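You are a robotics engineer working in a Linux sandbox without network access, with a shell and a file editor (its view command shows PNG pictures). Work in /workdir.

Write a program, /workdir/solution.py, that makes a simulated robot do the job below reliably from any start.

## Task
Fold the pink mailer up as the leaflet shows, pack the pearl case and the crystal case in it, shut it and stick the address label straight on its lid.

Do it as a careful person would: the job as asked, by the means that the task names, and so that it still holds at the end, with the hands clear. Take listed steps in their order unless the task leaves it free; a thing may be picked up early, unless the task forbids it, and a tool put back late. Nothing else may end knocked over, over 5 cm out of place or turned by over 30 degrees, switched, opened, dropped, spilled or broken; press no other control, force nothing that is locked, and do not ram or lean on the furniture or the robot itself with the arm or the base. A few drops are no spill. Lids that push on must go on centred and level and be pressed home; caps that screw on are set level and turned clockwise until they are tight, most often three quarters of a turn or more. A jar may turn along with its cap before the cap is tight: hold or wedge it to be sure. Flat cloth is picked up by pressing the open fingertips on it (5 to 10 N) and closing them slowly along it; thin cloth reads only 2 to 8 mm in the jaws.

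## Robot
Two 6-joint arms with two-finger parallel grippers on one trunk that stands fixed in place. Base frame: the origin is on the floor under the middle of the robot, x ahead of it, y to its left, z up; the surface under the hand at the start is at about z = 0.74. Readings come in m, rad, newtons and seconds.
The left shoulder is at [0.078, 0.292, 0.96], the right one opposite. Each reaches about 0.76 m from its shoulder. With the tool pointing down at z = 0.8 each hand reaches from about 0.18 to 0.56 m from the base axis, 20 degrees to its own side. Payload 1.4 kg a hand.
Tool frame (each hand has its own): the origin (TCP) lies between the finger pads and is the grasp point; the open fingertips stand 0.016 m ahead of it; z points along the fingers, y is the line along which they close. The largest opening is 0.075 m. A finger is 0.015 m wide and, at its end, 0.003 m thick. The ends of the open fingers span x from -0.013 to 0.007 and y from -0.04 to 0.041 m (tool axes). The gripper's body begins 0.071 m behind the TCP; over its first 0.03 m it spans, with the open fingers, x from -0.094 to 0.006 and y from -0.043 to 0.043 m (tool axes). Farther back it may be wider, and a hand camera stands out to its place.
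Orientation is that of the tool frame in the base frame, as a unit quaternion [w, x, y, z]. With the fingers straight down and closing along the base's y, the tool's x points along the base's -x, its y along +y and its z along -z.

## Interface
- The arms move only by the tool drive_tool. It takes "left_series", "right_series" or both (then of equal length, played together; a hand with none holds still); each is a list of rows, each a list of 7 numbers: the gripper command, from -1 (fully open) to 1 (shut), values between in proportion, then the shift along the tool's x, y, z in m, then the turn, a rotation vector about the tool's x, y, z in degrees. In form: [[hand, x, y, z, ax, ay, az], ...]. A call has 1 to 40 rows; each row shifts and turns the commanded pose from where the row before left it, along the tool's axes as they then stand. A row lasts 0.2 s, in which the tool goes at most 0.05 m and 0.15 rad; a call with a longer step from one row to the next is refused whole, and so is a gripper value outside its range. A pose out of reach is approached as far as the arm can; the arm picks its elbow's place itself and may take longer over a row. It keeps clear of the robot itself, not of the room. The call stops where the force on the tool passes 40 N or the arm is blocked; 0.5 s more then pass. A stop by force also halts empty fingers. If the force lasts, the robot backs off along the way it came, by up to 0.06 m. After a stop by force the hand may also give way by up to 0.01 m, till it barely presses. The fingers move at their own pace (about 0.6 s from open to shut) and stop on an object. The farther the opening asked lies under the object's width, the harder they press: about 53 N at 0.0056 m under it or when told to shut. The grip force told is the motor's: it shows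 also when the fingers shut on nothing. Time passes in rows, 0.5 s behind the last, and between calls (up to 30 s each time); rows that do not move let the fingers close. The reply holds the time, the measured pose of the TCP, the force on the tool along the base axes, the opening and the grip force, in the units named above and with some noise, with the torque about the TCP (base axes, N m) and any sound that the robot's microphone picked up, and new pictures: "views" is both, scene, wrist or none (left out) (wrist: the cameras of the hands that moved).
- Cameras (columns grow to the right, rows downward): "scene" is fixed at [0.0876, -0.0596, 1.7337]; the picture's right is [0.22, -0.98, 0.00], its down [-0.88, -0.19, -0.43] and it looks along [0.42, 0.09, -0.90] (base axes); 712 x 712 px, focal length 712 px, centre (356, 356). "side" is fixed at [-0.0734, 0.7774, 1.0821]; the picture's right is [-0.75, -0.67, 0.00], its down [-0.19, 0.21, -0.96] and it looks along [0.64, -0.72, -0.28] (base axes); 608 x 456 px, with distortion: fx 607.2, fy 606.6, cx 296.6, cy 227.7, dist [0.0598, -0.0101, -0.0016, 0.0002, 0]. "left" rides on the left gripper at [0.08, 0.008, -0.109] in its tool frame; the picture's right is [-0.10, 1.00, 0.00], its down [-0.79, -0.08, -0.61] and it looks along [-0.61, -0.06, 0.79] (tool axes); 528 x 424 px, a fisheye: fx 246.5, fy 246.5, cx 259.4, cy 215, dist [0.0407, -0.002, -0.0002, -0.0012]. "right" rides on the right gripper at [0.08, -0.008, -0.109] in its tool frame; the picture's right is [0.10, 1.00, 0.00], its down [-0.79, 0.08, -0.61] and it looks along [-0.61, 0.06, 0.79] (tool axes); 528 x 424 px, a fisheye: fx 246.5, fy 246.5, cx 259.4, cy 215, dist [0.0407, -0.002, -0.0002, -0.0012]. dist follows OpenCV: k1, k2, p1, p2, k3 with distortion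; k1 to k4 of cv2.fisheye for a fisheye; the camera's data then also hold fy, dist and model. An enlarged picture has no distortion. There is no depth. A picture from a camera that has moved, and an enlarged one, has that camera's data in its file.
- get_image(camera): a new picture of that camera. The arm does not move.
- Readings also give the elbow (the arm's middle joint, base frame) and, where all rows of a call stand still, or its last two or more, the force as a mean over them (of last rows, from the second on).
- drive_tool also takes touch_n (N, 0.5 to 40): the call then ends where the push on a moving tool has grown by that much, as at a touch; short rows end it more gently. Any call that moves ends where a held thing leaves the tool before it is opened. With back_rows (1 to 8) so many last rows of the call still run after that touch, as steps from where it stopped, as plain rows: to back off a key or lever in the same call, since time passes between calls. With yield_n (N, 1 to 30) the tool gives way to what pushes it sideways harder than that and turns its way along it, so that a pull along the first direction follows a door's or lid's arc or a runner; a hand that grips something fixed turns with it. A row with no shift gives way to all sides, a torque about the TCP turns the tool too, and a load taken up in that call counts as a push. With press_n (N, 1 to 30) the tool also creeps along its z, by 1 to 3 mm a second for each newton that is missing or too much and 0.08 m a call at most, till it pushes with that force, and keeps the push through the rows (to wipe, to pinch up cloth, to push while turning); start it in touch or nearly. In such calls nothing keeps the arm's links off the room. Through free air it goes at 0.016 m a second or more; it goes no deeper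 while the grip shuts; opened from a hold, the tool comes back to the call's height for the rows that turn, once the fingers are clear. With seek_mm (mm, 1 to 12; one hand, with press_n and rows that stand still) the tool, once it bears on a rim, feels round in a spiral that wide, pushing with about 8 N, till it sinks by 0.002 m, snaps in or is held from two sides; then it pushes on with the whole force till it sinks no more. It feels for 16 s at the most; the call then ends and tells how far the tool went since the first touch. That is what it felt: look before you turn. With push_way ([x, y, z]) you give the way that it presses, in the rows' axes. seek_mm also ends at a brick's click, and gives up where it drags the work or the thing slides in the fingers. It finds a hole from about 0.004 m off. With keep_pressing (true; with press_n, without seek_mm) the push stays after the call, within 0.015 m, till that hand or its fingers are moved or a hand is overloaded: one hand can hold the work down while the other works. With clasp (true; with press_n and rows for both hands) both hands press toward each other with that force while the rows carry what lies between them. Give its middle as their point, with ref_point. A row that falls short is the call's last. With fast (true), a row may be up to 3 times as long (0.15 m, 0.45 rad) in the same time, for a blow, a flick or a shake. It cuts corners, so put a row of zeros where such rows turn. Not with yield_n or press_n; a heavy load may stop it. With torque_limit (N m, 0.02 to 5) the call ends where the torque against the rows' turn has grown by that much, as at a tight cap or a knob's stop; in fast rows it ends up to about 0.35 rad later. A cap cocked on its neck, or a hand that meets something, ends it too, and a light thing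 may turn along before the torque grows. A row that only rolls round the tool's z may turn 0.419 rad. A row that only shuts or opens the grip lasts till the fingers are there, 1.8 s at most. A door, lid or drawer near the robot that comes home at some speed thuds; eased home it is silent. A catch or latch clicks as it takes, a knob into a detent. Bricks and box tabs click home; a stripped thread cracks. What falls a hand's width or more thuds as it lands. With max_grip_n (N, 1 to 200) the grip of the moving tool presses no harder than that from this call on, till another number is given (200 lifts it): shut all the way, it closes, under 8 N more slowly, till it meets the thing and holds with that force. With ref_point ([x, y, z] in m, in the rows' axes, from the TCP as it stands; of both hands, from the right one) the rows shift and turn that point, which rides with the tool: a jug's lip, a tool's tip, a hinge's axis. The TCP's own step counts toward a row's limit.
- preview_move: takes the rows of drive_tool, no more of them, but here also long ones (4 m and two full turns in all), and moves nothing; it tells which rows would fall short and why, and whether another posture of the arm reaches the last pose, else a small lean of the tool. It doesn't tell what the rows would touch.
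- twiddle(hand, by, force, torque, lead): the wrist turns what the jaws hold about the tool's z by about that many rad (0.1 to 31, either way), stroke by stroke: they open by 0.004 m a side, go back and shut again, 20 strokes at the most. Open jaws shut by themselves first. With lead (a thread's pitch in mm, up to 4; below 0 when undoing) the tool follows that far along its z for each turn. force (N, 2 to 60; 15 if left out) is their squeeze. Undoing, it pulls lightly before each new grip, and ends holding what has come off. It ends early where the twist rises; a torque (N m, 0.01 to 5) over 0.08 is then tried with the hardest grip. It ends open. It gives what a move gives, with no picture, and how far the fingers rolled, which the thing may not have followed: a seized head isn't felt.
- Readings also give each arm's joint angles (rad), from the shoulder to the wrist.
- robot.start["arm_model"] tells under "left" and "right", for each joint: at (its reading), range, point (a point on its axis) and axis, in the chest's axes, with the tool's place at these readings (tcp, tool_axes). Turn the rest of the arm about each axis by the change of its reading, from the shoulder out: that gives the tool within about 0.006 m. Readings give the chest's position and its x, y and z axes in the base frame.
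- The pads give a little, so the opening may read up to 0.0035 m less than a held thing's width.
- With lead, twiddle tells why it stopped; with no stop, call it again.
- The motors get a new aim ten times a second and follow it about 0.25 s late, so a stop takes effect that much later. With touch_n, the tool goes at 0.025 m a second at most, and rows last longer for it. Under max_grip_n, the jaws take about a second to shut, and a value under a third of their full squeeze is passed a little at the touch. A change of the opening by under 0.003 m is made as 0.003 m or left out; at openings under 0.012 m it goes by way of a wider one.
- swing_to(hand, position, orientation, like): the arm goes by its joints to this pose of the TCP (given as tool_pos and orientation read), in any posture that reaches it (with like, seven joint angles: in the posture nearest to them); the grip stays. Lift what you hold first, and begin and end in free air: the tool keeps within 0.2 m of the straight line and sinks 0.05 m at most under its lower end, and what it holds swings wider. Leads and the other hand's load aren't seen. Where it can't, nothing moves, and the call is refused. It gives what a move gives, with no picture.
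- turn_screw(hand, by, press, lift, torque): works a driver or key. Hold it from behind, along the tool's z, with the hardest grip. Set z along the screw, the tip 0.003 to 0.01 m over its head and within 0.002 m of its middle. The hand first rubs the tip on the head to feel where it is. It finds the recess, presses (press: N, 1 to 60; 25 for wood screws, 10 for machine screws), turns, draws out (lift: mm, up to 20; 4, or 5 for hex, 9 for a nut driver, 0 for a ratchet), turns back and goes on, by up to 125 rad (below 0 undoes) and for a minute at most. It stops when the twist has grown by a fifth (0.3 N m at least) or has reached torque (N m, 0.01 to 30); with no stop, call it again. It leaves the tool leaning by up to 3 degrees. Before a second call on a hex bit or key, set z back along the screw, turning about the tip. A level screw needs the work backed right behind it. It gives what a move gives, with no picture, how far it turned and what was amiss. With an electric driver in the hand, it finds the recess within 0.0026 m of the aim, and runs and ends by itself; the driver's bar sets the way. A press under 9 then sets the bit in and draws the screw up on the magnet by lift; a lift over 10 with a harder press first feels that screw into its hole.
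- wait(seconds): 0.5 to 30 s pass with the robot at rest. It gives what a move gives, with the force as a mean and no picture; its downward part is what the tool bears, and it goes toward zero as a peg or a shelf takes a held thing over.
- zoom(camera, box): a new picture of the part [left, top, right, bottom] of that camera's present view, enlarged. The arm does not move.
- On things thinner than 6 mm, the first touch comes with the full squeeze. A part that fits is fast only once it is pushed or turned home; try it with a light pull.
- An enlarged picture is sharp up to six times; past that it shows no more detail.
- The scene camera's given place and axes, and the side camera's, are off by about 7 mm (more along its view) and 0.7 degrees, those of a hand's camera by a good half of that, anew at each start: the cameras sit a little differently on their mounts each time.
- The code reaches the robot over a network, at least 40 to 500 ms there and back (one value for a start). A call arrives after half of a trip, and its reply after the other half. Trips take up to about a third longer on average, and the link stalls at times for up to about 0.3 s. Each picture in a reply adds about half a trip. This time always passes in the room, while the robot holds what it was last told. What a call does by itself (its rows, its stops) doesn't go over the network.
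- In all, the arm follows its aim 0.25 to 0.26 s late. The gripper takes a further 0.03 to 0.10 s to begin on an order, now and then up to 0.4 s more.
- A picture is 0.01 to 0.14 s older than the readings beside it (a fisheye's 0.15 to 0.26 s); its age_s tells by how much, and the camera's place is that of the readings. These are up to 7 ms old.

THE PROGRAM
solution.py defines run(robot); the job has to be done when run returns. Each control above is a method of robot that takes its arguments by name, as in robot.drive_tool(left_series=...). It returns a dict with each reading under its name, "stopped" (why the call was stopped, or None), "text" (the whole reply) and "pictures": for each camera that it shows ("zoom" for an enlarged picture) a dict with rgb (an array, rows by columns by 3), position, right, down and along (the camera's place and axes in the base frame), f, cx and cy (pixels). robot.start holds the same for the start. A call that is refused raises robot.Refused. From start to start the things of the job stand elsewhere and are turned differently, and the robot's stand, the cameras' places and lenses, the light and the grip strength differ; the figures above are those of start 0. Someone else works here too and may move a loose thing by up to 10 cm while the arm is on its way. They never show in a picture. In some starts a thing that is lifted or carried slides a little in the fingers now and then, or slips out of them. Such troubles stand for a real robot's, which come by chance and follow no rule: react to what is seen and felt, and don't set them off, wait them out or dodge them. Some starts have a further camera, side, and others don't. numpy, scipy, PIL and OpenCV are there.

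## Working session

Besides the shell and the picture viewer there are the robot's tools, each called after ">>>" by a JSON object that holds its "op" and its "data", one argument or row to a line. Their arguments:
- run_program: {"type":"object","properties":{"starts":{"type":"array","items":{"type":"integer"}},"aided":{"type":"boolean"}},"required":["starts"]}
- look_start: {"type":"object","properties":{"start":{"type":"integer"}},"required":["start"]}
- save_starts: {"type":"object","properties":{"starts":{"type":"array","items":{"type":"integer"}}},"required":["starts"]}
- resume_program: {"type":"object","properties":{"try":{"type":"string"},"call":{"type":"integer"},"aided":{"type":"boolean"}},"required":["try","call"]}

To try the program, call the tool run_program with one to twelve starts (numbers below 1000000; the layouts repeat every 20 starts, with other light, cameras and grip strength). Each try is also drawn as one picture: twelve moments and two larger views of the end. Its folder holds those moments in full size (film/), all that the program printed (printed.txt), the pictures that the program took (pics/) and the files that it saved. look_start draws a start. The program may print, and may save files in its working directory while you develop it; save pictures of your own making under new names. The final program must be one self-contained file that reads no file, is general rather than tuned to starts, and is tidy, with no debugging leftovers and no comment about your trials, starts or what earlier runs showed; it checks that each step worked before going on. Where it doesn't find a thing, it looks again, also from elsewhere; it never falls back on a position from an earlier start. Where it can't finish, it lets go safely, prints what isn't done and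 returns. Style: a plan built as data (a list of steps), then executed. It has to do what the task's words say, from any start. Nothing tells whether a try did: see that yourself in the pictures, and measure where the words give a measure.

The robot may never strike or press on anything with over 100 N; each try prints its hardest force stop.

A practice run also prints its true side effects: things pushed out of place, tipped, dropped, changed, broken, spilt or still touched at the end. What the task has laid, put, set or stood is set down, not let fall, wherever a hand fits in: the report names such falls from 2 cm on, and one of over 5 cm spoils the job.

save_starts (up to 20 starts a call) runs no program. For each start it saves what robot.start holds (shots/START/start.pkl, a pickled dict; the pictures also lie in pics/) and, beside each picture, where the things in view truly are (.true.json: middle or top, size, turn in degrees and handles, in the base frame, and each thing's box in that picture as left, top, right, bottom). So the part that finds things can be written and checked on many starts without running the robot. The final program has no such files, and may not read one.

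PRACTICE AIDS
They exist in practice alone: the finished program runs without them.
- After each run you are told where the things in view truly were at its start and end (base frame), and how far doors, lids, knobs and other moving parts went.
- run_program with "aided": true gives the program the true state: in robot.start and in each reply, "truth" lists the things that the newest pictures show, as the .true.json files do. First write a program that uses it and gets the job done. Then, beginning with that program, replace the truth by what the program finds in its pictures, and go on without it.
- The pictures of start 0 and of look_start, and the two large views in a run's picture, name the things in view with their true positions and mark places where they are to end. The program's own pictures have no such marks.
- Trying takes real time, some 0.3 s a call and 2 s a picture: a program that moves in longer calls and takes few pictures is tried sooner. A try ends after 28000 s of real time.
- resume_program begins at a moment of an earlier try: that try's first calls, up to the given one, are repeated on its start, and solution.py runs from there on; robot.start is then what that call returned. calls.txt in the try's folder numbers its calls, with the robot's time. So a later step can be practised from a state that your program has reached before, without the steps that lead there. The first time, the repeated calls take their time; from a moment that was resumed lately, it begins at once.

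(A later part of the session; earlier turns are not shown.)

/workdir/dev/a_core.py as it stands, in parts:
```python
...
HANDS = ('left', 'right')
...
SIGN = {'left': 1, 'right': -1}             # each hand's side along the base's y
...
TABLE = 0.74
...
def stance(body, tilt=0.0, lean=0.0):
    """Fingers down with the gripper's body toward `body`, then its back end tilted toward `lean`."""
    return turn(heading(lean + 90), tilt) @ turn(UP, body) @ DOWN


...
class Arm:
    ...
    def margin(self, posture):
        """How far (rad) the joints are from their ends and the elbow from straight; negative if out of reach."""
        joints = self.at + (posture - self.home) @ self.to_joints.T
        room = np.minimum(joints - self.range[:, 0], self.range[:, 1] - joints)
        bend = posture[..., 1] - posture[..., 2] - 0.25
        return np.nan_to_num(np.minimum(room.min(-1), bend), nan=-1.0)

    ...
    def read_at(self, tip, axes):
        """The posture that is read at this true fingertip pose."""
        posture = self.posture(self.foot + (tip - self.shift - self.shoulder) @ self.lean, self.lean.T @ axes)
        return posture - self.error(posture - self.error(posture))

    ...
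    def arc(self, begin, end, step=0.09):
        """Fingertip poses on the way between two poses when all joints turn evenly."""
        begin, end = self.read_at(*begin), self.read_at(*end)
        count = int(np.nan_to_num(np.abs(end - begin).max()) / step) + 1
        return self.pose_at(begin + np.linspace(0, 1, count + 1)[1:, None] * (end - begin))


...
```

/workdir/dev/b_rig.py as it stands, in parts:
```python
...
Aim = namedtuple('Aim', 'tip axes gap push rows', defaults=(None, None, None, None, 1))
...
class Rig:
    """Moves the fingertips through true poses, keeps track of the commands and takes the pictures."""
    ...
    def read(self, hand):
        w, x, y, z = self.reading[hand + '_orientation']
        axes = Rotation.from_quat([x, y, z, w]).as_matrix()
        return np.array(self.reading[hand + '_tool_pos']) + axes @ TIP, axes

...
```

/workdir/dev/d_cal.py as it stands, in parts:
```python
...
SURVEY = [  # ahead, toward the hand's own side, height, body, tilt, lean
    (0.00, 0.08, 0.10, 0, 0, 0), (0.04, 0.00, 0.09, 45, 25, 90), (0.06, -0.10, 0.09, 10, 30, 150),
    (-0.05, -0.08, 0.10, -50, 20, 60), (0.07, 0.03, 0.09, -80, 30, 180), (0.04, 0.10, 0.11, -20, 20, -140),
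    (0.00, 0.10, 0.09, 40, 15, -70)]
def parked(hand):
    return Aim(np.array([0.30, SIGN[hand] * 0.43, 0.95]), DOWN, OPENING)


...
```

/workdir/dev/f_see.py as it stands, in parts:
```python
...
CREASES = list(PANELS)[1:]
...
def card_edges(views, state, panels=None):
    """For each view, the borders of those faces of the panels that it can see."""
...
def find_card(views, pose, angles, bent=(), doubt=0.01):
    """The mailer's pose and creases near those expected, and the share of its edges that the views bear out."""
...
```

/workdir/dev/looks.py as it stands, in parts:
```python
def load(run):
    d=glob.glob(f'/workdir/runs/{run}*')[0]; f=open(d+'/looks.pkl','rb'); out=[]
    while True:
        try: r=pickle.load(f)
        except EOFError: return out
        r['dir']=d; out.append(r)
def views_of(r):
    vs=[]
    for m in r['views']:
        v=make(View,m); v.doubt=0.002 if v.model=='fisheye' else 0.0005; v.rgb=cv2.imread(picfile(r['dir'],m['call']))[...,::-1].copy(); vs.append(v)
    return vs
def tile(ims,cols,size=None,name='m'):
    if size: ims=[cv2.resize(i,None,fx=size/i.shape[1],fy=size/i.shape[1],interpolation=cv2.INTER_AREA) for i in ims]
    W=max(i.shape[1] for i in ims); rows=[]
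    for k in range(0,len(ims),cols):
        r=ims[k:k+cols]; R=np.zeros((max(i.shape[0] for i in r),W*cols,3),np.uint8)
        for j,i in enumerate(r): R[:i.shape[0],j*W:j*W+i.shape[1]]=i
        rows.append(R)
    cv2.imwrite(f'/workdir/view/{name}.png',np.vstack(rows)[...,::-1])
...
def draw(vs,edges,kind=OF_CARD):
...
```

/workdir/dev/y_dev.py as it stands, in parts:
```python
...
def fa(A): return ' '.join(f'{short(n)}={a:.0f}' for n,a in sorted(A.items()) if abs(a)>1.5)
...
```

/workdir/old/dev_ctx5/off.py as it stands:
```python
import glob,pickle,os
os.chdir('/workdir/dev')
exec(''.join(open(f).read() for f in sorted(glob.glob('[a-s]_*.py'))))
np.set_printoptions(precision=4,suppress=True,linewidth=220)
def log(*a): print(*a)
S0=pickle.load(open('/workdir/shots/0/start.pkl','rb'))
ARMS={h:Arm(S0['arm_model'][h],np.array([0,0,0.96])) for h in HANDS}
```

```bash
cd /workdir/dev; cat d_cal.py; head -c 1500 /workdir/runs/113_start61/log.txt; echo; head -c 1500 /workdir/runs/113_start68/log.txt; sed -n 1,45p /workdir/runs/113_start68/calls.txt | cut -c1-150
```

```text
# ---------------------------------------------------------------- calibration on the blank

NAIL = np.array([0.006, 0.0016, -0.0003])   # the fingertip's corner that a hand camera sees, from TIP
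SURVEY = [  # ahead, toward the hand's own side, height, body, tilt, lean
    (0.00, 0.08, 0.10, 0, 0, 0), (0.04, 0.00, 0.09, 45, 25, 90), (0.06, -0.10, 0.09, 10, 30, 150),
    (-0.05, -0.08, 0.10, -50, 20, 60), (0.07, 0.03, 0.09, -80, 30, 180), (0.04, 0.10, 0.11, -20, 20, -140),
    (0.00, 0.10, 0.09, 40, 15, -70)]


def parked(hand):
    return Aim(np.array([0.30, SIGN[hand] * 0.43, 0.95]), DOWN, OPENING)


def nail_pixel(view):
    """Where the dark finger that enters an enlarged picture from below ends."""
    red = cv2.GaussianBlur(view.rgb[..., 0], (0, 0), 1.5)
    height, width = red.shape
    ground = np.median(red[:height // 4])
    finger = np.percentile(red[-height // 8:], 10)
    _, labels = cv2.connectedComponents((red < (ground + finger) / 2).astype(np.uint8))
    found = np.bincount(labels[-1], minlength=2)[1:]
    if not found.any() or np.percentile(red[:height // 3], 2) < 1.4 * finger + 15:
        return None
    rows, columns = np.nonzero(labels == found.argmax() + 1)
    top = rows.min()
    end = columns[rows == top + int(view.focal[0] * 0.005)]
    if top < 5 or not 0.008 < (np.ptp(end) + 1) / view.focal[0] < 0.045:
        return None
    return np.array([end.mean() + 0.5, top])


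def sight_nails(rig, hand):
    """Rays from the hand's camera to the corners of its fingertips: (point in the tool frame, ray in the camera's)."""
    gap, rays = rig.gap(hand), []
    for side in ((-1, 1) if gap > 0.01 else (0,)):
        corner = NAIL * [1, side, 1] + [0, side * gap / 2, 0]
        tip, axes = rig.where(hand)
        close = rig.see(hand, tip + axes @ (corner - [0, 0, 0.002]), 24)
        pixel = nail_pixel(close)
        if pixel is not None:
            rays.append((corner, rig.camera(hand)[1].T @ close.axes @ unit(np.r_[(pixel - close.centre) / close.focal, 1])))
    return rays


def sight_blank(rig, hand, pose):
    """The arm's posture as read, and its camera's pose in the blank's frame as seen."""
    view = rig.see(hand)
    if fit_to_blank(view, pose) < 70:
        return None
    origin, axes = placed(pose)
    return hand, rig.posture(hand), axes.T @ (view.position - origin), axes.T @ view.axes


def solve_calibration(rig, sights, nails, pose, doubt):
    """Fit the arms' errors, the cameras' mounts and the blank's pose to the sights. Returns the pose and each misfit."""
    columns = {h: [np.array(c) for c in zip(*(sight[1:] for sight in sights if sight[0] == h))] for h in HANDS}
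    spread = np.r_[np.tile([0.01, 0.007, 0.01, 0.06, 0.04, 0.06] + [0.004] * 3 + [0.005] * 3 + [0.003, 0.003], 2),
                   doubt, doubt, 0.6 * doubt]

    def unpack(x):
        for i, hand in enumerate(HANDS):
            arm, own = rig.arms[hand], x[14 * i:14 * i + 14]
            arm.tune(own[:6], own[12:])
            arm.mount = (arm.stated[0] + own[6:9], rot(own[9:12]) @ arm.stated[1])
        return pose + x[28:] * [1, 1, 57.3]

    def misfit(x):
        origin, axes = placed(unpack(x))
        errors, rays = [], []
        for hand, (postures, positions, cameras) in columns.items():
            arm = rig.arms[hand]
            tips, tools = arm.pose_at(postures)
            seen = axes @ cameras @ arm.mount[1].T
            errors.append(np.c_[(origin + positions @ axes.T - seen @ arm.mount[0] - tips) / 0.0007,
                                rotvec(seen @ tools.transpose(0, 2, 1)) / 0.002])
            rays += [(unit((corner - arm.mount[0]) @ arm.mount[1]) - ray) / 0.0015 for corner, ray in nails[hand]]
        return np.concatenate([np.vstack(errors).ravel(), *rays, x / spread])

    fit = least_squares(misfit, np.zeros(31), loss='soft_l1', f_scale=1.5, x_scale=0.01)
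    return unpack(fit.x), np.linalg.norm(fit.fun[:6 * len(sights)].reshape(-1, 6)[:, :3], axis=1) * 0.0007


def calibrate(rig):
    """Show the blank to both hand cameras from several postures and learn how far the readings are off. Returns its pose."""
    rig.travel({h: rig.direct(h, parked(h)) for h in HANDS}, rest=3)
    for camera in ('scene', 'left', 'right', 'scene'):
        view = rig.see(camera)
        pose, share = find_blank(view)
        if share < 0.3:
            continue
        pose, _, share = find_card([view], pose, dict.fromkeys(CREASES, 0.0))
        log('blank', camera, pose, share)
        middle = np.clip(pose[:2] + 0.05 * heading(pose[2] + 90)[:2], [0.33, -0.05], [0.38, 0.05])
        sights, nails = [], {h: [] for h in HANDS}
        for hand in HANDS:
            side = SIGN[hand]
            for i, (ahead, aside, height, body, tilt, lean) in enumerate(SURVEY):
                tip = np.array([middle[0] + ahead, middle[1] + side * aside, TABLE + height])
                goal = Aim(tip, stance(side * body, tilt, side * lean), OPENING * (i != 1))
                rig.travel({hand: rig.direct(hand, goal)}, rest=3)
                sights.append(sight_blank(rig, hand, pose))
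                if len(nails[hand]) < 5:
                    nails[hand] += sight_nails(rig, hand)
            rig.travel({hand: rig.direct(hand, parked(hand))})
        sights = [sight for sight in sights if sight]
        if min(sum(sight[0] == h for sight in sights) for h in HANDS) < 5:
            continue
        pose, misfit = solve_calibration(rig, sights, nails, pose, 0.009 if camera == 'scene' and share > 0.5 else 0.06)
        log('calibration', pose, np.round(misfit * 1000, 1), [len(nails[h]) for h in HANDS], [np.degrees(a.offsets).round(1) for a in rig.arms.values()])
        if np.sort(misfit)[-2] < 0.003:
            for h in HANDS:
                rig.aim[h] = Aim(*rig.arms[h].pose_at(rig.arms[h].posture(*rig.command[h])), OPENING, FREE)
            for name in set(rig.lenses) - set(HANDS):
                fix_camera(rig, name, pose)
            return pose
    raise Trouble('the flat mailer was not found')


def fix_camera(rig, name, pose):
    """Find a fixed camera's true pose from where it shows the blank."""
    view = rig.see(name, in_room(pose, np.c_[OUTLINE, 0 * OUTLINE[:, 0]]), 25)
    if view:
        position, axes = view.position, view.axes
        count = fit_to_blank(view, pose, (45, 30, 20, 12, 8, 5, 3, 3, 2))
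        log('camera', name, count, view.position - position)
        if count > 90 and np.linalg.norm(view.position - position) < 0.06:
            rig.fixed[name] = (view.position, view.axes @ axes.T)
[0] === step 0 measure the arms against the mailer cpu 1
[4] blank scene [   0.3547   -0.1269 -109.3004] 0.8008785925308863
[15]   TROUBLE a pose lies out of the left arm's reach
[17] blank scene [   0.3547   -0.1269 -109.3052] 0.8005254318618349
[28]   TROUBLE a pose lies out of the left arm's reach
[30] blank scene [   0.3547   -0.1269 -109.2959] 0.8011468181359981
[41]   TROUBLE a pose lies out of the left arm's reach
[43] blank scene [   0.3547   -0.1269 -109.296 ] 0.8022846801576781
[54]   TROUBLE a pose lies out of the left arm's reach
[56] blank scene [   0.3547   -0.1269 -109.303 ] 0.8000023560137266
[67]   TROUBLE a pose lies out of the left arm's reach
[69] blank scene [   0.3547   -0.1269 -109.3057] 0.798949339286912
[80]   TROUBLE a pose lies out of the left arm's reach
[80] GIVEN UP

[0] === step 0 measure the arms against the mailer cpu 1
[4] blank scene [   0.3361    0.085  -107.9374] 0.8755471725123269
[39]   TROUBLE a pose lies out of the right arm's reach
[41] blank scene [   0.3361    0.085  -107.9372] 0.874545296998251
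[76]   TROUBLE a pose lies out of the right arm's reach
[78] blank scene [   0.3361    0.085  -107.9386] 0.8747248095557804
[113]   TROUBLE a pose lies out of the right arm's reach
[115] blank scene [   0.3361    0.085  -107.9375] 0.8747202975409372
[148]   TROUBLE a pose lies out of the right arm's reach
[150] blank scene [   0.3361    0.085  -107.9383] 0.8747383178983416
[185]   TROUBLE a pose lies out of the right arm's reach
[187] blank scene [   0.3361    0.085  -107.9375] 0.8754036129088629
[222]   TROUBLE a pose lies out of the right arm's reach
[222] GIVEN UP
1 4.1 s drive_tool
2 5.0 s swing_to
3 5.9 s swing_to
4 6.1 s get_image
5 9.9 s drive_tool
6 10.1 s get_image
7 10.4 s zoom
8 10.7 s zoom
9 13.9 s drive_tool
10 14.2 s get_image
11 14.5 s zoom
12 18.3 s drive_tool
13 18.5 s get_image
14 18.8 s zoom
15 19.1 s zoom
16 22.8 s drive_tool
17 23.0 s get_image
18 23.3 s zoom
19 23.6 s zoom
20 27.6 s drive_tool
21 27.9 s get_image
22 28.2 s zoom
23 28.5 s zoom
24 32.1 s drive_tool
25 32.3 s get_image
26 36.0 s drive_tool
27 36.2 s get_image
28 40.6 s drive_tool
29 45.1 s drive_tool
30 45.4 s get_image
31 45.7 s zoom
32 46.0 s zoom
33 49.2 s drive_tool
34 49.4 s get_image
35 49.7 s zoom
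36 53.6 s drive_tool
37 53.8 s get_image
38 54.1 s zoom
39 54.4 s zoom
40 61.1 s drive_tool
41 61.3 s get_image
42 65.0 s drive_tool
43 65.2 s get_image
44 65.5 s zoom
45 65.8 s zoom
```

```bash
cd /workdir/dev; sed -n 290,340p p_job.py; cat g_room.py
```

```text
        """Poses that lead the mailer to the goal, bulging as far as it takes to pass things by."""
        start, middle = self.poses['mailer'], np.array([[0, 0.043, 0]])
        spin = wrap(goal[2] - start[2])
        ends = in_room(np.array([start, goal]), middle)[:, 0]
        t = np.linspace(0, 1, int(max(abs(spin) / 5, np.linalg.norm(ends[1] - ends[0]) / 0.012)) + 3)[:, None]
        turned = start * UP + t * spin * UP
        straight = turned + ends[0] + t * (ends[1] - ends[0]) - in_room(turned, middle)[:, 0]
        bulges = np.array([(x, y, 0) for x in np.arange(-0.08, 0.09, 0.02) for y in np.arange(-0.08, 0.09, 0.02)])
        routes = straight + np.sin(np.pi * t) * bulges[:, None]
        cost = (np.clip(0.018 - self.lying(routes), 0, None) ** 2).mean(1) + 2e-4 * np.linalg.norm(bulges, axis=1)
        return routes[cost.argmin()]

    def make_room(self, moves):
        """Shift the mailer, and any case that is in the way, till the moves can be made."""
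        aims, stations = rehearse(moves, self.busy), STATIONS
        for _ in range(16):
            here, blocks = self.poses['mailer'], self.blocks()
            if self.rating(aims, here[None], blocks.values())[0] >= 0:
                return
            poses = np.vstack([stations, here])
            far = np.abs(np.c_[poses[:, :2] - here[:2], poses[:, 1], wrap(poses[:, 2] + 90)]) @ [0.02, 0.02, 0.03, 0.0002]
            rating = self.rating(aims, poses, blocks.values())
            if not self.busy and (rating - far).max() < 0.75 * AMPLE - far.min():
                rating = np.maximum(rating, self.rating(aims, poses) - 0.25 * AMPLE)
            goal = poses[np.argmax(rating - far)]
            log('  room', here.round(3), '->', goal.round(3), f'rating {rating[np.argmax(rating - far)] * 1000:.0f}')
            if self.rating(aims, goal[None])[0] < 0:
                break
            route = self.route(goal)
            swept = np.vstack([in_room(route, card_points(self.angles)).reshape(-1, 3)] + [
                hull(in_room(goal, tips), placed(goal)[1] @ axes, gaps).reshape(-1, 3) for part in aims for tips, axes, gaps in part.values()])
            crowding = [name for name, block in blocks.items() if from_blocks([block], swept).min() < 0.012]
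            if crowding and not self.busy:
                self.stow(crowding, swept)
                self.look()
                continue
            self.shift(route)
            self.look()
            if differing(self.poses['mailer'], here) < 0.004:
                stations = stations[differing(stations, goal) > 0.025]
        raise Trouble('there is no room to work on the mailer')

    def shift(self, route):
        """Take the mailer along the route, or along its first part: by its front wall if that stands free."""
        if self.busy:
            return self.tow(route)
        reach = {hand: np.cumprod(self.slack(rehearse(take_front(hand)), route) > 0).sum() for hand in HANDS}
        hand, shut = max(reach, key=reach.get), self.angles['lid'] > 45
        if shut or self.angles['front'] < 70 or reach[hand] < 3:
            return self.drag('mailer', route, card_points(self.angles) + CARD / 2 * UP, 0.0545 if shut else CARD)
        self.perform(take_front(hand))


# ---------------------------------------------------------------- the room that the hands have

Block = namedtuple('Block', 'pose size foot', defaults=(0.0,))
BEAM = [Block((0.085, 0, 0), (0.17, 0.86, 0.085), 0.06), Block((0.0, 0, 0), (0.18, 0.3, 0.6))] + [
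    Block((0.078, y, 0), (0.09, 0.1, 0.15), 0.14) for y in (-0.292, 0.292)]
HULL = np.array(  # balls that fill the hand: x, y, z from the fingertips' middle, radius (mm), and which finger they ride on
    [(85, 0, -134, 20, 0), (40, 0, -138, 9, 0), (-43, 0, -125, 30, 0), (-43, 0, -190, 34, 0)]
    + [(x, side * 35, z, 15, 0) for side in (-1, 1) for x, z in ((-3, -98), (-44, -98), (-84, -93))]
    + [(x, side * y, z, r, side) for side in (-1, 1) for x, y, z, r in (
        (1, 1, -4, 5), (1, 3, -24, 7), (-20, 3, -24, 6), (-2, 7, -48, 11), (-44, 7, -52, 10), (-4, 8, -76, 14), (-82, 8, -78, 15))], float)
BALLS = HULL[:, 3] / 1000
FINGERTIPS = HULL[:, 2] > -10
LEAN_BACK = 0.45    # how far things on the table lean away from the robot per m of height; the leaflet does so by more


def hull(tips, axes, gaps):
    """The middles of the hand's balls."""
    local = HULL[:, :3] / 1000 + np.asarray(gaps)[..., None, None] / 2 * HULL[:, 4:] * Y
    return tips[..., None, :] + local @ np.swapaxes(axes, -1, -2)


def apart(arms, poses):
    """How far the two hands and wrists are from each other at these poses: {hand: (tips, axes, gaps)}."""
    balls = []
    for hand, (tips, axes, gaps) in poses.items():
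        (_, _, joint, wrist, _), _ = arms[hand].chain(arms[hand].posture(tips, axes))
        motor = unit(np.cross(wrist - joint, np.cross(UP, wrist - arms[hand].foot)))
        balls.append(np.concatenate([hull(tips, axes, gaps), np.stack([joint, wrist, wrist + 0.07 * motor], -2)], -2))
    radii = np.r_[BALLS, 0.038, 0.036, 0.036]
    gaps = np.linalg.norm(balls[0][..., None, :] - balls[1][..., None, :, :], axis=-1) - radii[:, None] - radii
    return np.nan_to_num(gaps, nan=1.0).min((-1, -2))


def from_blocks(blocks, points):
    """How far points are from the nearest of these upright blocks; negative inside."""
    least = np.full(points.shape[:-1], 1.0)
    for pose, size, foot in blocks:
        origin, axes = placed(pose)
        out = np.abs((points - origin) @ axes - (foot + size[2] / 2) * UP) - np.array(size) / 2
        least = np.minimum(least, np.linalg.norm(np.maximum(out, 0), axis=-1) + np.minimum(out.max(-1), 0))
    return least


def depth_in(mask):
    """How far each cell of the map lies inside the mask; negative outside."""
    return (distance_transform_edt(mask) - distance_transform_edt(~mask)) * CELL


def on_map(chart, points):
    return map_coordinates(chart, np.moveaxis(points[..., :2] - GRID[0, 0, :2], -1, 0) / CELL, order=1, mode='nearest')


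def disc(radius):
    return cv2.getStructuringElement(cv2.MORPH_ELLIPSE, (2 * int(radius / CELL) + 1,) * 2)


class Room:
    """A map of the bare table top, and the things on it that must not be touched."""

    def __init__(self, views, mailer, feeder):
        self.feeder = feeder
        bare = np.any([view.from_above(view.colours.wood) > 0.5 for view in views], 0).astype(np.uint8)
        bare = cv2.morphologyEx(bare, cv2.MORPH_OPEN, disc(0.005))
        corners = (in_room(mailer, np.c_[OUTLINE, 0 * OUTLINE[:, 0]]) - GRID[0, 0])[:, 1::-1] / CELL
        blank = cv2.fillPoly(np.zeros_like(bare), [corners.round().astype(np.int32)], 1)
        _, parts = cv2.connectedComponents(bare | cv2.dilate(blank, disc(0.005)) | (from_blocks([feeder], GRID) < 0.02))
        top = cv2.morphologyEx((parts == parts[blank > 0][0]).astype(np.uint8), cv2.MORPH_CLOSE, disc(0.045)) > 0
        self.top = depth_in(top)
        self.open = depth_in(top | (GRID[..., 0] < 0.3))

    def clearance(self, points):
        """How far points are from the feeder, from the robot's body and from whatever else stands on the table."""
        footing = points - LEAN_BACK * (points[..., 2:] - TABLE) * unit(points * [1, 1, 0])
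        return np.minimum(from_blocks(BEAM + [self.feeder], points), np.maximum(on_map(self.open, points), on_map(self.open, footing)))
```

```bash
cd /workdir/dev; cat off.py; cat > t30.py <<'EOF'
exec(open('/workdir/dev/off.py').read())
S=pickle.load(open('/workdir/shots/1/start.pkl','rb'))
class R: start=S
rig=Rig(R)
for hand in HANDS:
  side=SIGN[hand]; arm=rig.arms[hand]
  for mx in (0.33,0.38):
    for my in (-0.05,0,0.05):
        out=[]; prev=parked(hand)
        for i,(ahead, aside, height, body, tilt, lean) in enumerate(SURVEY):
            tip=np.array([mx+ahead,my+side*aside,TABLE+height]); ax=stance(side*body,tilt,side*lean)
            t,a=arm.arc(prev[:2],(tip,ax)); out.append(arm.margin(arm.read_at(t,a)).min()); prev=Aim(tip,ax)
        print(hand,mx,my,np.round(out,2))
EOF
python3 t30.py
```

```text
import glob,pickle,os,json
os.chdir('/workdir/dev')
exec(''.join(open(f).read() for f in sorted(glob.glob('[a-s]_*.py'))+['y_dev.py']))
def log(*a): print(*a)
def shot(L):
    S=pickle.load(open(f'/workdir/shots/{L}/start.pkl','rb')); S['truth']=[t for f in glob.glob(f'/workdir/shots/{L}/pics/*.true.json') for t in json.load(open(f))['things']]
    class R: start=S; Refused=Exception
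    _P[0]=Proxy(R); job=Job(_P[0]); job.poses['mailer']=tpose('mailer'); l=job.poses['label']=tpose('address label')
    for n in CASES: job.poses[n]=tpose(n)
    job.room=Room(list(job.rig.lenses.values()),job.poses['mailer'],Block(l+0.0428*heading(l[2]+90),(0.12,0.118,0.075)))
    return job
def ck(run,i):
    d=pickle.load(open(glob.glob(f'/workdir/runs/{run}*')[0]+f'/ck_{i:02d}.pkl','rb')); return restore(d[0],None)
left 0.33 -0.05 [0.27 0.56 0.66 0.46 0.51 0.48 0.28]
left 0.33 0 [0.28 0.62 0.76 0.58 0.64 0.6  0.37]
left 0.33 0.05 [0.29 0.66 0.88 0.66 0.72 0.7  0.45]
left 0.38 -0.05 [ 0.27  0.45  0.51 -0.04  0.05  0.4   0.16]
left 0.38 0 [0.27 0.52 0.83 0.43 0.5  0.54 0.27]
left 0.38 0.05 [0.28 0.57 0.88 0.53 0.6  0.65 0.36]
right 0.33 -0.05 [0.29 0.66 0.88 0.66 0.72 0.7  0.45]
right 0.33 0 [0.28 0.62 0.76 0.58 0.64 0.6  0.37]
right 0.33 0.05 [0.27 0.56 0.66 0.46 0.51 0.48 0.28]
right 0.38 -0.05 [0.28 0.57 0.88 0.53 0.6  0.65 0.36]
right 0.38 0 [0.27 0.52 0.83 0.43 0.5  0.54 0.27]
right 0.38 0.05 [ 0.27  0.45  0.51 -0.04  0.06  0.4   0.16]
```

```bash
cd /workdir/dev; sed -i 's/\[0.33, -0.05\], \[0.38, 0.05\]/[0.33, -0.035], [0.37, 0.035]/' d_cal.py; sed -i 's/(0.33,0.38)/(0.37,)/; s/(-0.05,0,0.05)/(-0.035,0.035)/' t30.py; python3 t30.py; grep -n "look\|step\|TROUBLE" /workdir/runs/113_start62/log.txt | cut -d: -f2- | cut -c1-170 | head -70
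```

```text
left 0.37 -0.035 [0.27 0.5  0.67 0.31 0.38 0.47 0.23]
left 0.37 0.035 [0.28 0.58 0.89 0.53 0.61 0.63 0.36]
right 0.37 -0.035 [0.28 0.58 0.89 0.53 0.61 0.63 0.36]
right 0.37 0.035 [0.27 0.5  0.68 0.31 0.38 0.47 0.23]
[0] === step 0 measure the arms against the mailer cpu 1
[52] === step 1 look round cpu 3
[73]   look 277,-147,-158 d0,0,-0 e-1,2,0.0 q0.85 ri=139
[73] === step 2 loosen the left inner wall cpu 9
[98]   look 276,-147,-158 d-0,-0,-0 e-2,2,-0.0 q0.84 
[109]   look 279,-104,-127 d5,9,5 e-1,2,-0.7 q0.86 rt=80
[126]   look 279,-105,-127 d-0,-1,0 e-1,2,-0.6 q0.87 li=17
[126] === step 3 loosen the right inner wall cpu 22
[126] === step 4 lift the left back ear cpu 22
[137]   look 227,-82,-94 d-28,-1,5 e-0,2,-0.2 q0.78 rt=79/0 ri=-0
[148]   look 255,-73,-93 d-21,-5,-11 e-0,2,0.3 q0.77 ro=36 rt=14/0
[159]   look 234,17,-91 d-46,37,-19 e0,2,-0.3 q0.84 ro=28
[170]   look 271,-82,-87 d5,-17,-2 e-1,2,0.1 q0.86 ro=-0 rt=18/0 ri=27/0
[172]   TROUBLE a pose lies out of the right arm's reach
[179]   look 271,-82,-87 d-0,-0,0 e-1,2,0.2 q0.86 lbe=0 rt=18/0 ri=28/0
[190]   look 257,-9,-79 d-23,11,-7 e-1,2,-0.1 q0.83 rt=12/0 ri=24/0
[201]   look 281,-28,-71 d1,-8,1 e-1,1,-0.0 q0.88 rt=2 ri=-0
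[218]   look 281,-28,-71 d0,-0,-0 e-1,2,-0.1 q0.89 lbe=7
[218] === step 5 fold the left back ear cpu 67
[229]   look 312,-70,-88 d-8,-10,2 e-1,2,-0.2 q0.89 
[245]   look 312,-70,-88 d-0,-0,-0 e-1,2,-0.3 q0.90 lbe=97
[245] === step 6 lift the right back ear cpu 73
[262]   look 312,-68,-88 d-0,2,0 e-1,2,-0.2 q0.92 rbe=12
[262] === step 7 fold the right back ear cpu 74
[278]   look 312,-69,-88 d-0,-0,0 e-1,1,-0.2 q0.91 rbe=94
[278] === step 8 lift the front wall cpu 75
[294]   look 309,-69,-88 d-3,0,0 e-1,1,0.1 q0.92 f=1
[294]   TROUBLE the front stands at 1 degrees
[298]   look 309,-69,-88 d0,0,-0 e-1,1,0.1 q0.92 f=1
[309]   look 337,-59,-89 d7,1,1 e-1,1,-0.5 q0.92 
[326]   look 334,-58,-89 d-3,1,0 e-1,2,-0.2 q0.92 f=4
[326]   TROUBLE the front stands at 4 degrees
[330]   look 334,-58,-89 d0,-0,0 e-1,2,-0.2 q0.92 f=4
[347]   look 332,-58,-89 d-2,0,0 e-1,1,-0.0 q0.92 f=9
[347]   TROUBLE the front stands at 9 degrees
[351]   look 332,-58,-89 d0,0,0 e-1,1,-0.0 q0.92 f=9
[368]   look 333,-58,-89 d0,0,-0 e-0,1,-0.1 q0.91 f=23
[368] === step 9 raise the front wall cpu 85
[384]   look 333,-57,-89 d1,0,-0 e-1,2,-0.4 q0.89 f=84
[384] === step 10 fold the right front ear cpu 86
[403]   look 335,-57,-89 d1,-0,0 e-0,2,-0.1 q0.89 rfe=97
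[403] === step 11 fold the left front ear cpu 88
[422]   look 335,-58,-90 d1,-1,-0 e-1,2,-0.5 q0.92 lfe=97
[422] === step 12 lift the back wall cpu 90
[430]   look 334,-58,-89 d-1,0,0 e-1,1,-0.2 q0.92 f=91
[442]   look 334,-58,-89 d0,-0,0 e-1,1,-0.1 q0.92 b=33
[442] === step 13 lock the left side wall cpu 91
[446]   look 384,-138,-107 d-6,2,1 e-1,2,-0.1 q0.93 
[460]   look 382,-139,-108 d-2,-1,-1 e-2,2,-0.8 q0.83 b=90 rbe=65
[490]   look 382,-138,-110 d1,1,-2 e-3,2,-0.7 q0.81 b=90 lfe=90 lbe=90 lo=90 lt=90/83 li=90 rbe=94
[490] === step 14 lock the right side wall cpu 101
[502]   look 381,-67,-91 d1,-7,-1 e-1,1,0.2 q0.85 lt=90/83 li=90/96
[561]   TROUBLE the right wall has not clicked home
[567]   look 381,-65,-93 d0,2,-2 e-2,1,0.2 q0.75 b=90 lt=90/84 li=90/96 rfe=93/51 rbe=76 ro=89/0 rt=118/-0 ri=71/0
[620]   TROUBLE the right wall has not clicked home
[626]   look 380,-64,-93 d-1,1,-0 e-2,1,0.1 q0.74 b=90 lt=90/84 li=90/95 rfe=38/35 ro=62/0 rt=18/-0 ri=70/0
[679]   TROUBLE the right wall has not clicked home
[685]   look 379,-63,-93 d-1,1,-0 e-2,1,0.0 q0.74 b=90 lt=90/85 li=90/95 ro=61/0 rt=20/-0 ri=74/0
[738]   TROUBLE the right wall has not clicked home
[744]   look 379,-62,-93 d-0,1,-0 e-2,1,-0.1 q0.75 b=90 lt=90/85 li=90/94 ro=61/0 rt=21/-0 ri=75/0
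[797]   TROUBLE the right wall has not clicked home
[803]   look 377,-61,-93 d-2,1,-0 e-2,2,-0.5 q0.76 b=90 lt=90/86 ro=60/0 rt=22/-0 ri=75/0
[856]   TROUBLE the right wall has not clicked home
```

```bash
cd /workdir/dev; cat looks.py; grep -n "look\|step\|TROUBLE" /workdir/runs/113_start64/log.txt | cut -d: -f2- | cut -c1-170 | tail -16
```

```text
def load(run):
    d=glob.glob(f'/workdir/runs/{run}*')[0]; f=open(d+'/looks.pkl','rb'); out=[]
    while True:
        try: r=pickle.load(f)
        except EOFError: return out
        r['dir']=d; out.append(r)
def views_of(r):
    vs=[]
    for m in r['views']:
        v=make(View,m); v.doubt=0.002 if v.model=='fisheye' else 0.0005; v.rgb=cv2.imread(picfile(r['dir'],m['call']))[...,::-1].copy(); vs.append(v)
    return vs
def tile(ims,cols,size=None,name='m'):
    if size: ims=[cv2.resize(i,None,fx=size/i.shape[1],fy=size/i.shape[1],interpolation=cv2.INTER_AREA) for i in ims]
    W=max(i.shape[1] for i in ims); rows=[]
    for k in range(0,len(ims),cols):
        r=ims[k:k+cols]; R=np.zeros((max(i.shape[0] for i in r),W*cols,3),np.uint8)
        for j,i in enumerate(r): R[:i.shape[0],j*W:j*W+i.shape[1]]=i
        rows.append(R)
    cv2.imwrite(f'/workdir/view/{name}.png',np.vstack(rows)[...,::-1])
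_PF={}
def picfile(d,call):
    if d not in _PF:
        calls=[int(l.split()[0]) for l in open(d+'/calls.txt') if l.split()[-1] in('get_image','zoom')]
        fs=sorted((f for f in glob.glob(d+'/pics/*.png') if not os.path.basename(f).startswith('000')),key=lambda f:int(os.path.basename(f).split('_')[0]))
        _PF[d]=dict(zip(calls[::-1],fs[::-1]))
    return _PF[d][call]
def draw(vs,edges,kind=OF_CARD):
    ims=[]
    for v,e in zip(vs,edges):
        im=v.rgb.copy()
        if len(e.part):
            p=v.project(e.points); m,_=steps_across(v,e,np.linspace(-1,1,3)*0.0008*v.scale(e.points),kind)
            for q,g in zip(p,m.max(1)): cv2.circle(im,tuple(((q-0.5)*4).astype(int).tolist()),4,(0,255,0) if g>1.2 else (0,0,255),-1,cv2.LINE_AA,2)
        ims.append(im)
    return ims
[510]   TROUBLE the left wall has not locked
[514]   look 383,3,270 d0,-0,-0 e-0,0,0.1 q0.80 b=91 lfe=99/89 lo=89 lt=113/86 li=66/93
[518]   look 383,3,270 d0,-0,0 e-0,0,0.1 q0.79 b=91 lfe=100/89 lo=89 lt=111/86 li=76/93
[518]   TROUBLE the left wall has not locked
[522]   look 383,3,270 d-0,0,0 e-0,0,0.1 q0.79 b=91 lfe=100/89 lo=89 lt=113/86 li=66/93
[526]   look 383,3,270 d-0,-0,-0 e-0,0,0.1 q0.80 b=91 lfe=100/89 lo=89 lt=113/86 li=66/93
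[526]   TROUBLE the left wall has not locked
[530]   look 383,3,270 d0,-0,0 e-0,-0,0.1 q0.81 b=91 lfe=100/89 lo=90 lt=109/86 li=70/93
[534]   look 383,3,270 d-0,0,-0 e-0,0,0.1 q0.79 b=91 lfe=100/89 lo=89 lt=111/86 li=76/93
[534]   TROUBLE the left wall has not locked
[538]   look 383,3,270 d-0,0,-0 e-0,0,0.1 q0.79 b=90 lfe=100/89 lo=89 lt=114/86 li=66/93
[542]   look 383,3,270 d0,-0,-0 e-0,0,0.1 q0.79 b=91 lfe=100/89 lo=89 lt=111/86 li=76/93
[542]   TROUBLE the left wall has not locked
[546]   look 383,3,270 d-0,0,-0 e-0,0,0.1 q0.79 b=91 lfe=100/89 lo=89 lt=114/86 li=66/93
[550]   look 383,3,270 d0,-0,0 e-0,0,0.1 q0.79 b=91 lfe=100/89 lo=89 lt=111/86 li=76/93
[550]   TROUBLE the left wall has not locked
```

```bash
cd /workdir/dev; cat > vl.py <<'EOF'
"""vl.py RUN CALL [RUN CALL ..]: draw the look that ends at/after this call (fit as found)"""
exec(open('/workdir/dev/off.py').read()); exec(open('/workdir/dev/looks.py').read())
a=sys.argv[1:]; ims=[]
for run,call in zip(a[::2],a[1::2]):
    r=[r for r in load(run) if r['kind']=='look' and max(m['call'] for m in r['views'])>=int(call)-1][0]
    vs=views_of(r); bent=r['bent']
    p,A,q=find_card(vs,r['pose'],r['angles'],bent)
    print(run,[v.name for v in vs],p,round(q,2),fa(A),'| truth',fa(r['tangles']))
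    ims+=draw(vs,card_edges(vs,np.r_[p,[A[n] for n in CREASES]]))
tile(ims,4,470)
EOF
python3 vl.py 113_start62 73 113_start62 626 113_start64 514
```

```text
113_start62 ['left', 'right', 'scene', 'side'] [   0.2766   -0.1469 -157.9875] 0.85 ri=139 | truth 
113_start62 ['left', 'right', 'scene', 'side'] [  0.3799  -0.0637 -92.9436] 0.74 b=90 f=90 lbe=90 lfe=90 li=90 lo=90 lt=90 rbe=76 rfe=38 ri=70 ro=62 rt=18 | truth lfe=90 li=95 lo=90 lt=84 rbe=75 rfe=35
113_start64 ['left', 'right', 'side', 'scene'] [  0.3826   0.0031 270.0567] 0.8 b=91 f=90 lbe=97 lfe=99 li=66 lo=89 lt=113 rbe=93 rfe=98 ri=23 | truth lfe=89 li=93 lo=90 lt=86 rbe=94 ri=21
```

View /workdir/view/m.png

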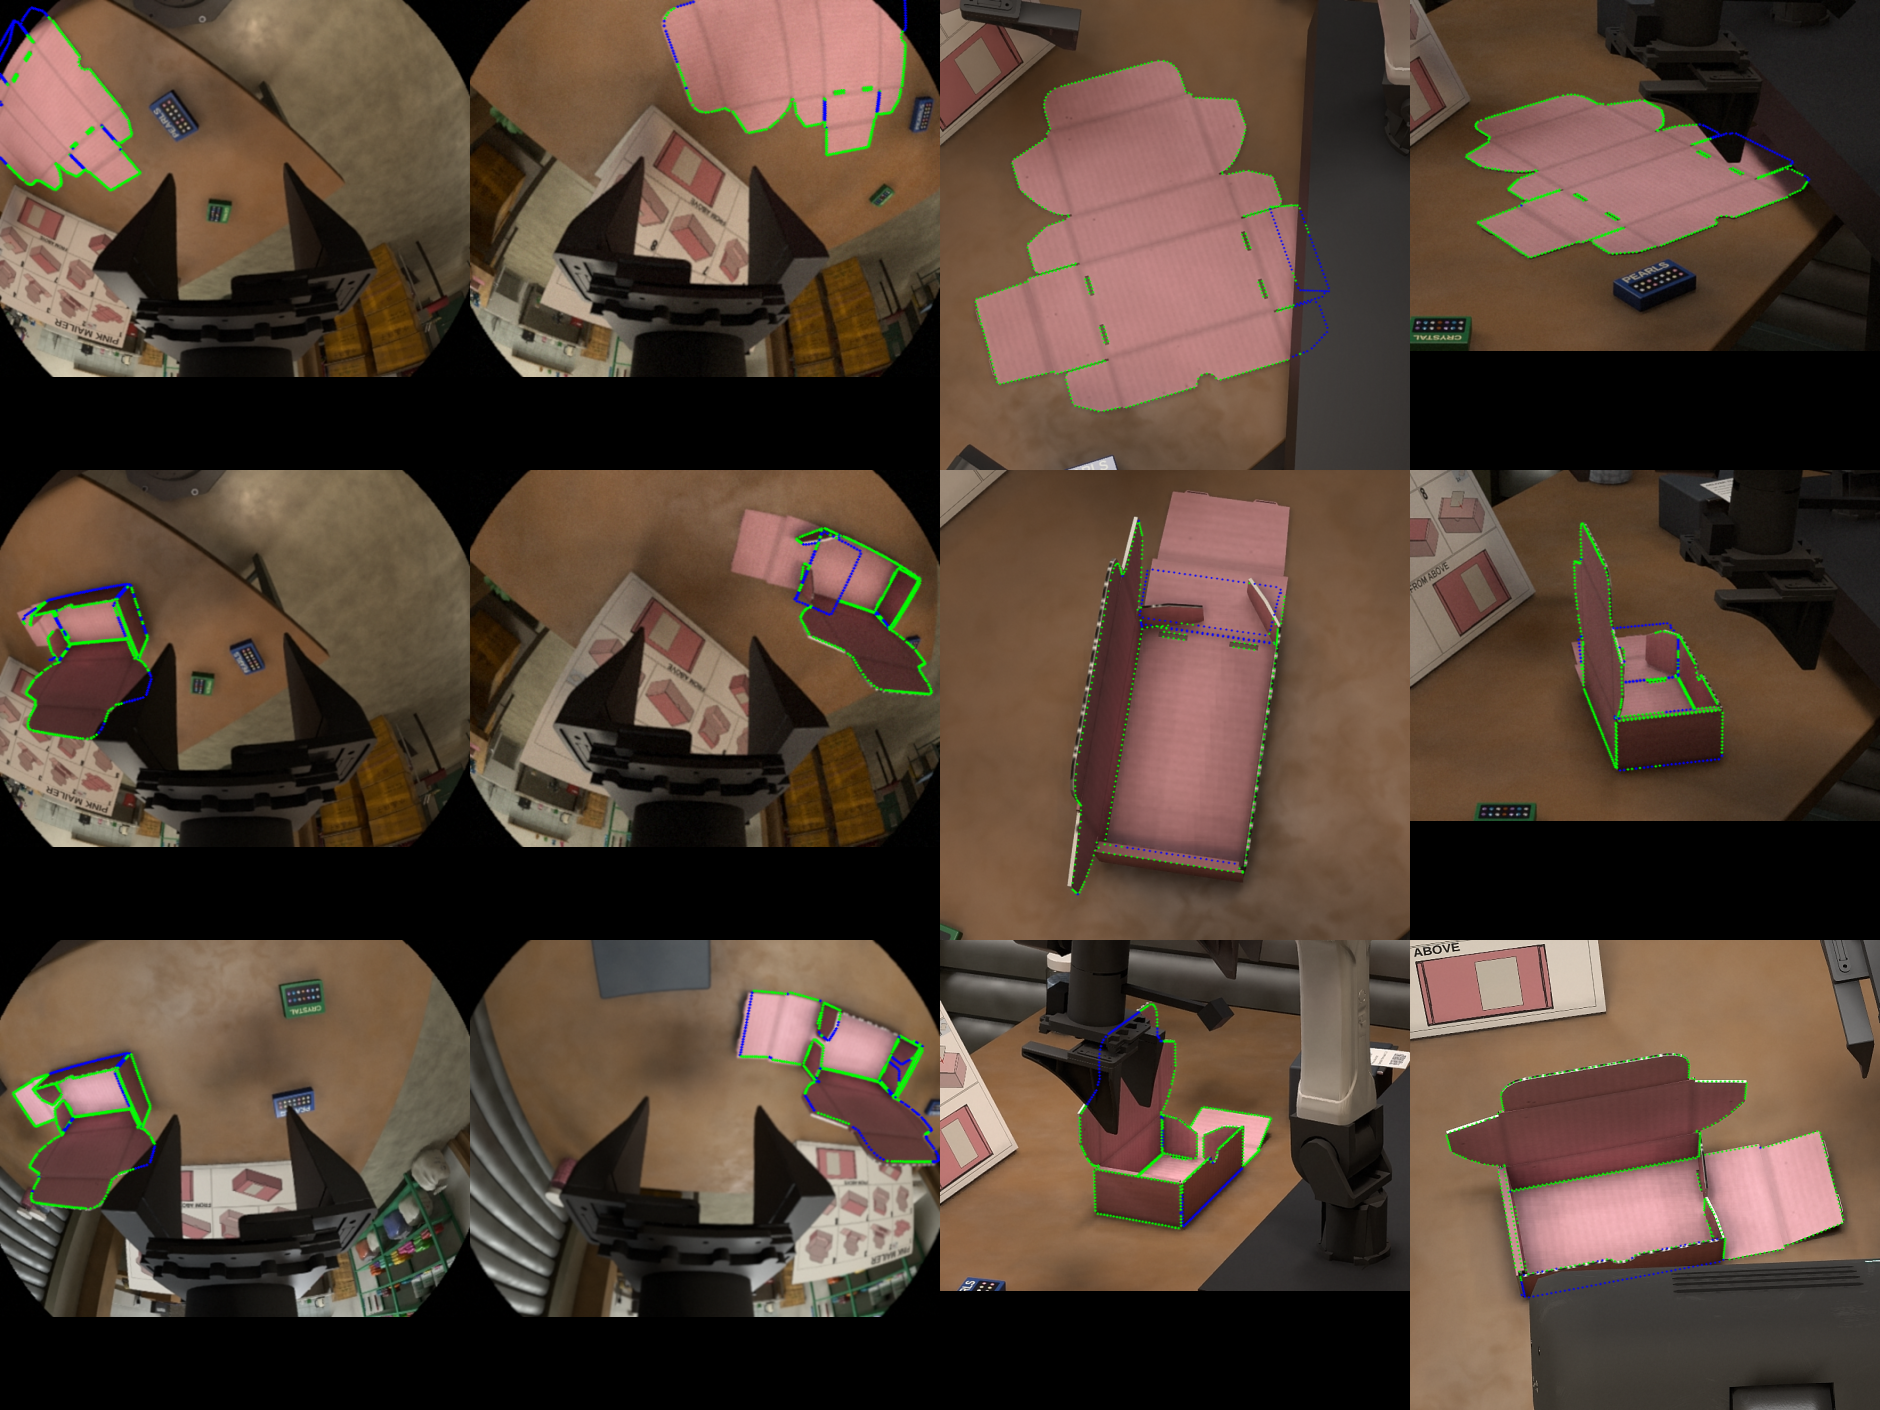

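```bash
cd /workdir/dev; W=190 ./seg 113_start60 118 133; W=190 ./seg 113_start63 73 88;  W=190 ./seg 113_start66 73 92; W=190 ./seg 113_start66 138 150; W=190 ./seg 113_start66 240 253; grep -h "40 N" /workdir/runs/113_start6[036]/printed.txt | head -3
```

```text
[124] look 292,18,-91 d-28,-2,-1 e-2,0,-0.0 q0.89 
[126] gL -0.2,0.2,0.0 q0.91
[128] . l L -111,72,5 e 0,0,-0 F 0.1,0.5,-0.8 g57  | box 0,2,1 0 t0 
[129] . l L -112,71,-2 e -1,-1,-3 F 0.6,2.0,22.6 g57  | box 0,2,1 0 t0 
[130] . l L -111,71,-2 e -0,-1,-3 F -0.2,1.8,22.2 g53  | box -2,2,1 0 t0 
[131] !! ['stopped in row 11 (left hand): the force on the tool passed its limit at 40 N (the readings are from after the stop); the commanded pose is now the measured one']
[131] . l L -111,70,12 e 0,0,0 F -0.0,0.3,3.0 g48  | box -1,1,1 0 t0 lbe=6
[131] TROUBLE a hand was stopped: stopped in row 11 (left hand): the force on the tool passed its limit at 40 N (the readings are from after the stop); the commanded pose is now the measured
[82] look 337,66,172 d-4,-7,-13 e-1,-2,-0.6 q0.77 
[82] room [  0.337   0.066 172.415] -> [  0.34   0.   -90.  ] rating 14
[82] drag mailer 15 of 22 [('left', array([0.4 , 0.09, 0.74]), array([-1.,  0.,  0.])), ('right', array([ 0.33, -0.02,  0.74]), array([-1.,  0.,  0.]))]
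[86] !! ['stopped in row 20 (left hand): the force on the tool passed its limit at 40 N (the readings are from after the stop); the commanded pose is now the measured one']
[86] TROUBLE a hand was stopped: stopped in row 20 (left hand): the force on the tool passed its limit at 40 N (the readings are from after the stop); the commanded pose is now the measured 
[75] !! ['stopped in row 24 (right hand): the force on the tool passed its limit at 40 N (the readings are from after the stop); the commanded pose is now the measured one']
[75] TROUBLE a hand was stopped: stopped in row 24 (right hand): the force on the tool passed its limit at 40 N (the readings are from after the stop); the commanded pose is now the measured
[85] look 321,-52,-43 d4,43,-42 e-0,-1,-0.1 q0.87 li=0
[85] room [  0.321  -0.052 -43.145] -> [  0.32  -0.02 -90.  ] rating 14
[85] drag mailer 12 of 12 [('left', array([0.34, 0.05, 0.74]), array([-0.9, -0. , -0.3])), ('right', array([ 0.38, -0.12,  0.74]), array([-0.5,  0.9,  0. ]))]
[89] !! ['stopped in row 3 (right hand): the force on the tool passed its limit at 40 N (the readings are from after the stop); the commanded pose is now the measured one']
[89] TROUBLE a hand was stopped: stopped in row 3 (right hand): the force on the tool passed its limit at 40 N (the readings are from after the stop); the commanded pose is now the measured 
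[141] look 310,-10,-93 d-0,-1,-0 e-1,-1,0.1 q0.89 ri=17
[141] === step 4 lift the left back ear cpu 29
[143] gL -0.3,0.5,0.0 q0.86
[145] . l L -111,72,5 e -0,-0,0 F -1.0,-0.8,0.4 g57  | box -2,1,1 -0 t0 
[146] . l L -113,71,-3 e -2,-1,-4 F 1.1,2.3,20.9 g57  | box -2,1,1 -0 t0 
[147] . l L -112,70,-3 e -1,-2,-4 F -0.2,1.5,19.6 g53  | box -3,1,1 -0 t0 
[148] !! ['stopped in row 10 (left hand): the force on the tool passed its limit at 40 N (the readings are from after the stop); the commanded pose is now the measured one']
[148] . l L -111,70,9 e 0,0,0 F -0.1,0.8,1.7 g49  | box -2,1,1 -0 t0 lbe=22
[148] TROUBLE a hand was stopped: stopped in row 10 (left hand): the force on the tool passed its limit at 40 N (the readings are from after the stop); the commanded pose is now the measured
[242] look 336,-19,-89 d-0,-0,0 e-1,-1,-0.2 q0.92 rbe=92
[242] === step 8 lift the front wall cpu 44
[244] gL -0.3,-0.2,0.0 q0.87
[248] . l L -71,-78,4 e -1,-1,-1 F 0.1,0.3,-1.0 g63  | box -1,1,1 0 t0 
[249] . l L -70,-79,-2 e -0,-2,-3 F 1.9,0.4,17.0 g63  | box -1,1,1 0 t0 
[250] . l L -71,-78,-1 e -1,-1,-3 F 0.7,-1.9,17.1 g59  | box -1,-0,1 0 t0 
[251] !! ['stopped in row 12 (left hand): the force on the tool passed its limit at 40 N (the readings are from after the stop); the commanded pose is now the measured one']
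[251] . l L -73,-77,13 e 0,0,0 F 0.5,1.1,2.2 g54  | box -2,1,1 0 t0 f=7
[251] TROUBLE a hand was stopped: stopped in row 12 (left hand): the force on the tool passed its limit at 40 N (the readings are from after the stop); the commanded pose is now the measured
```

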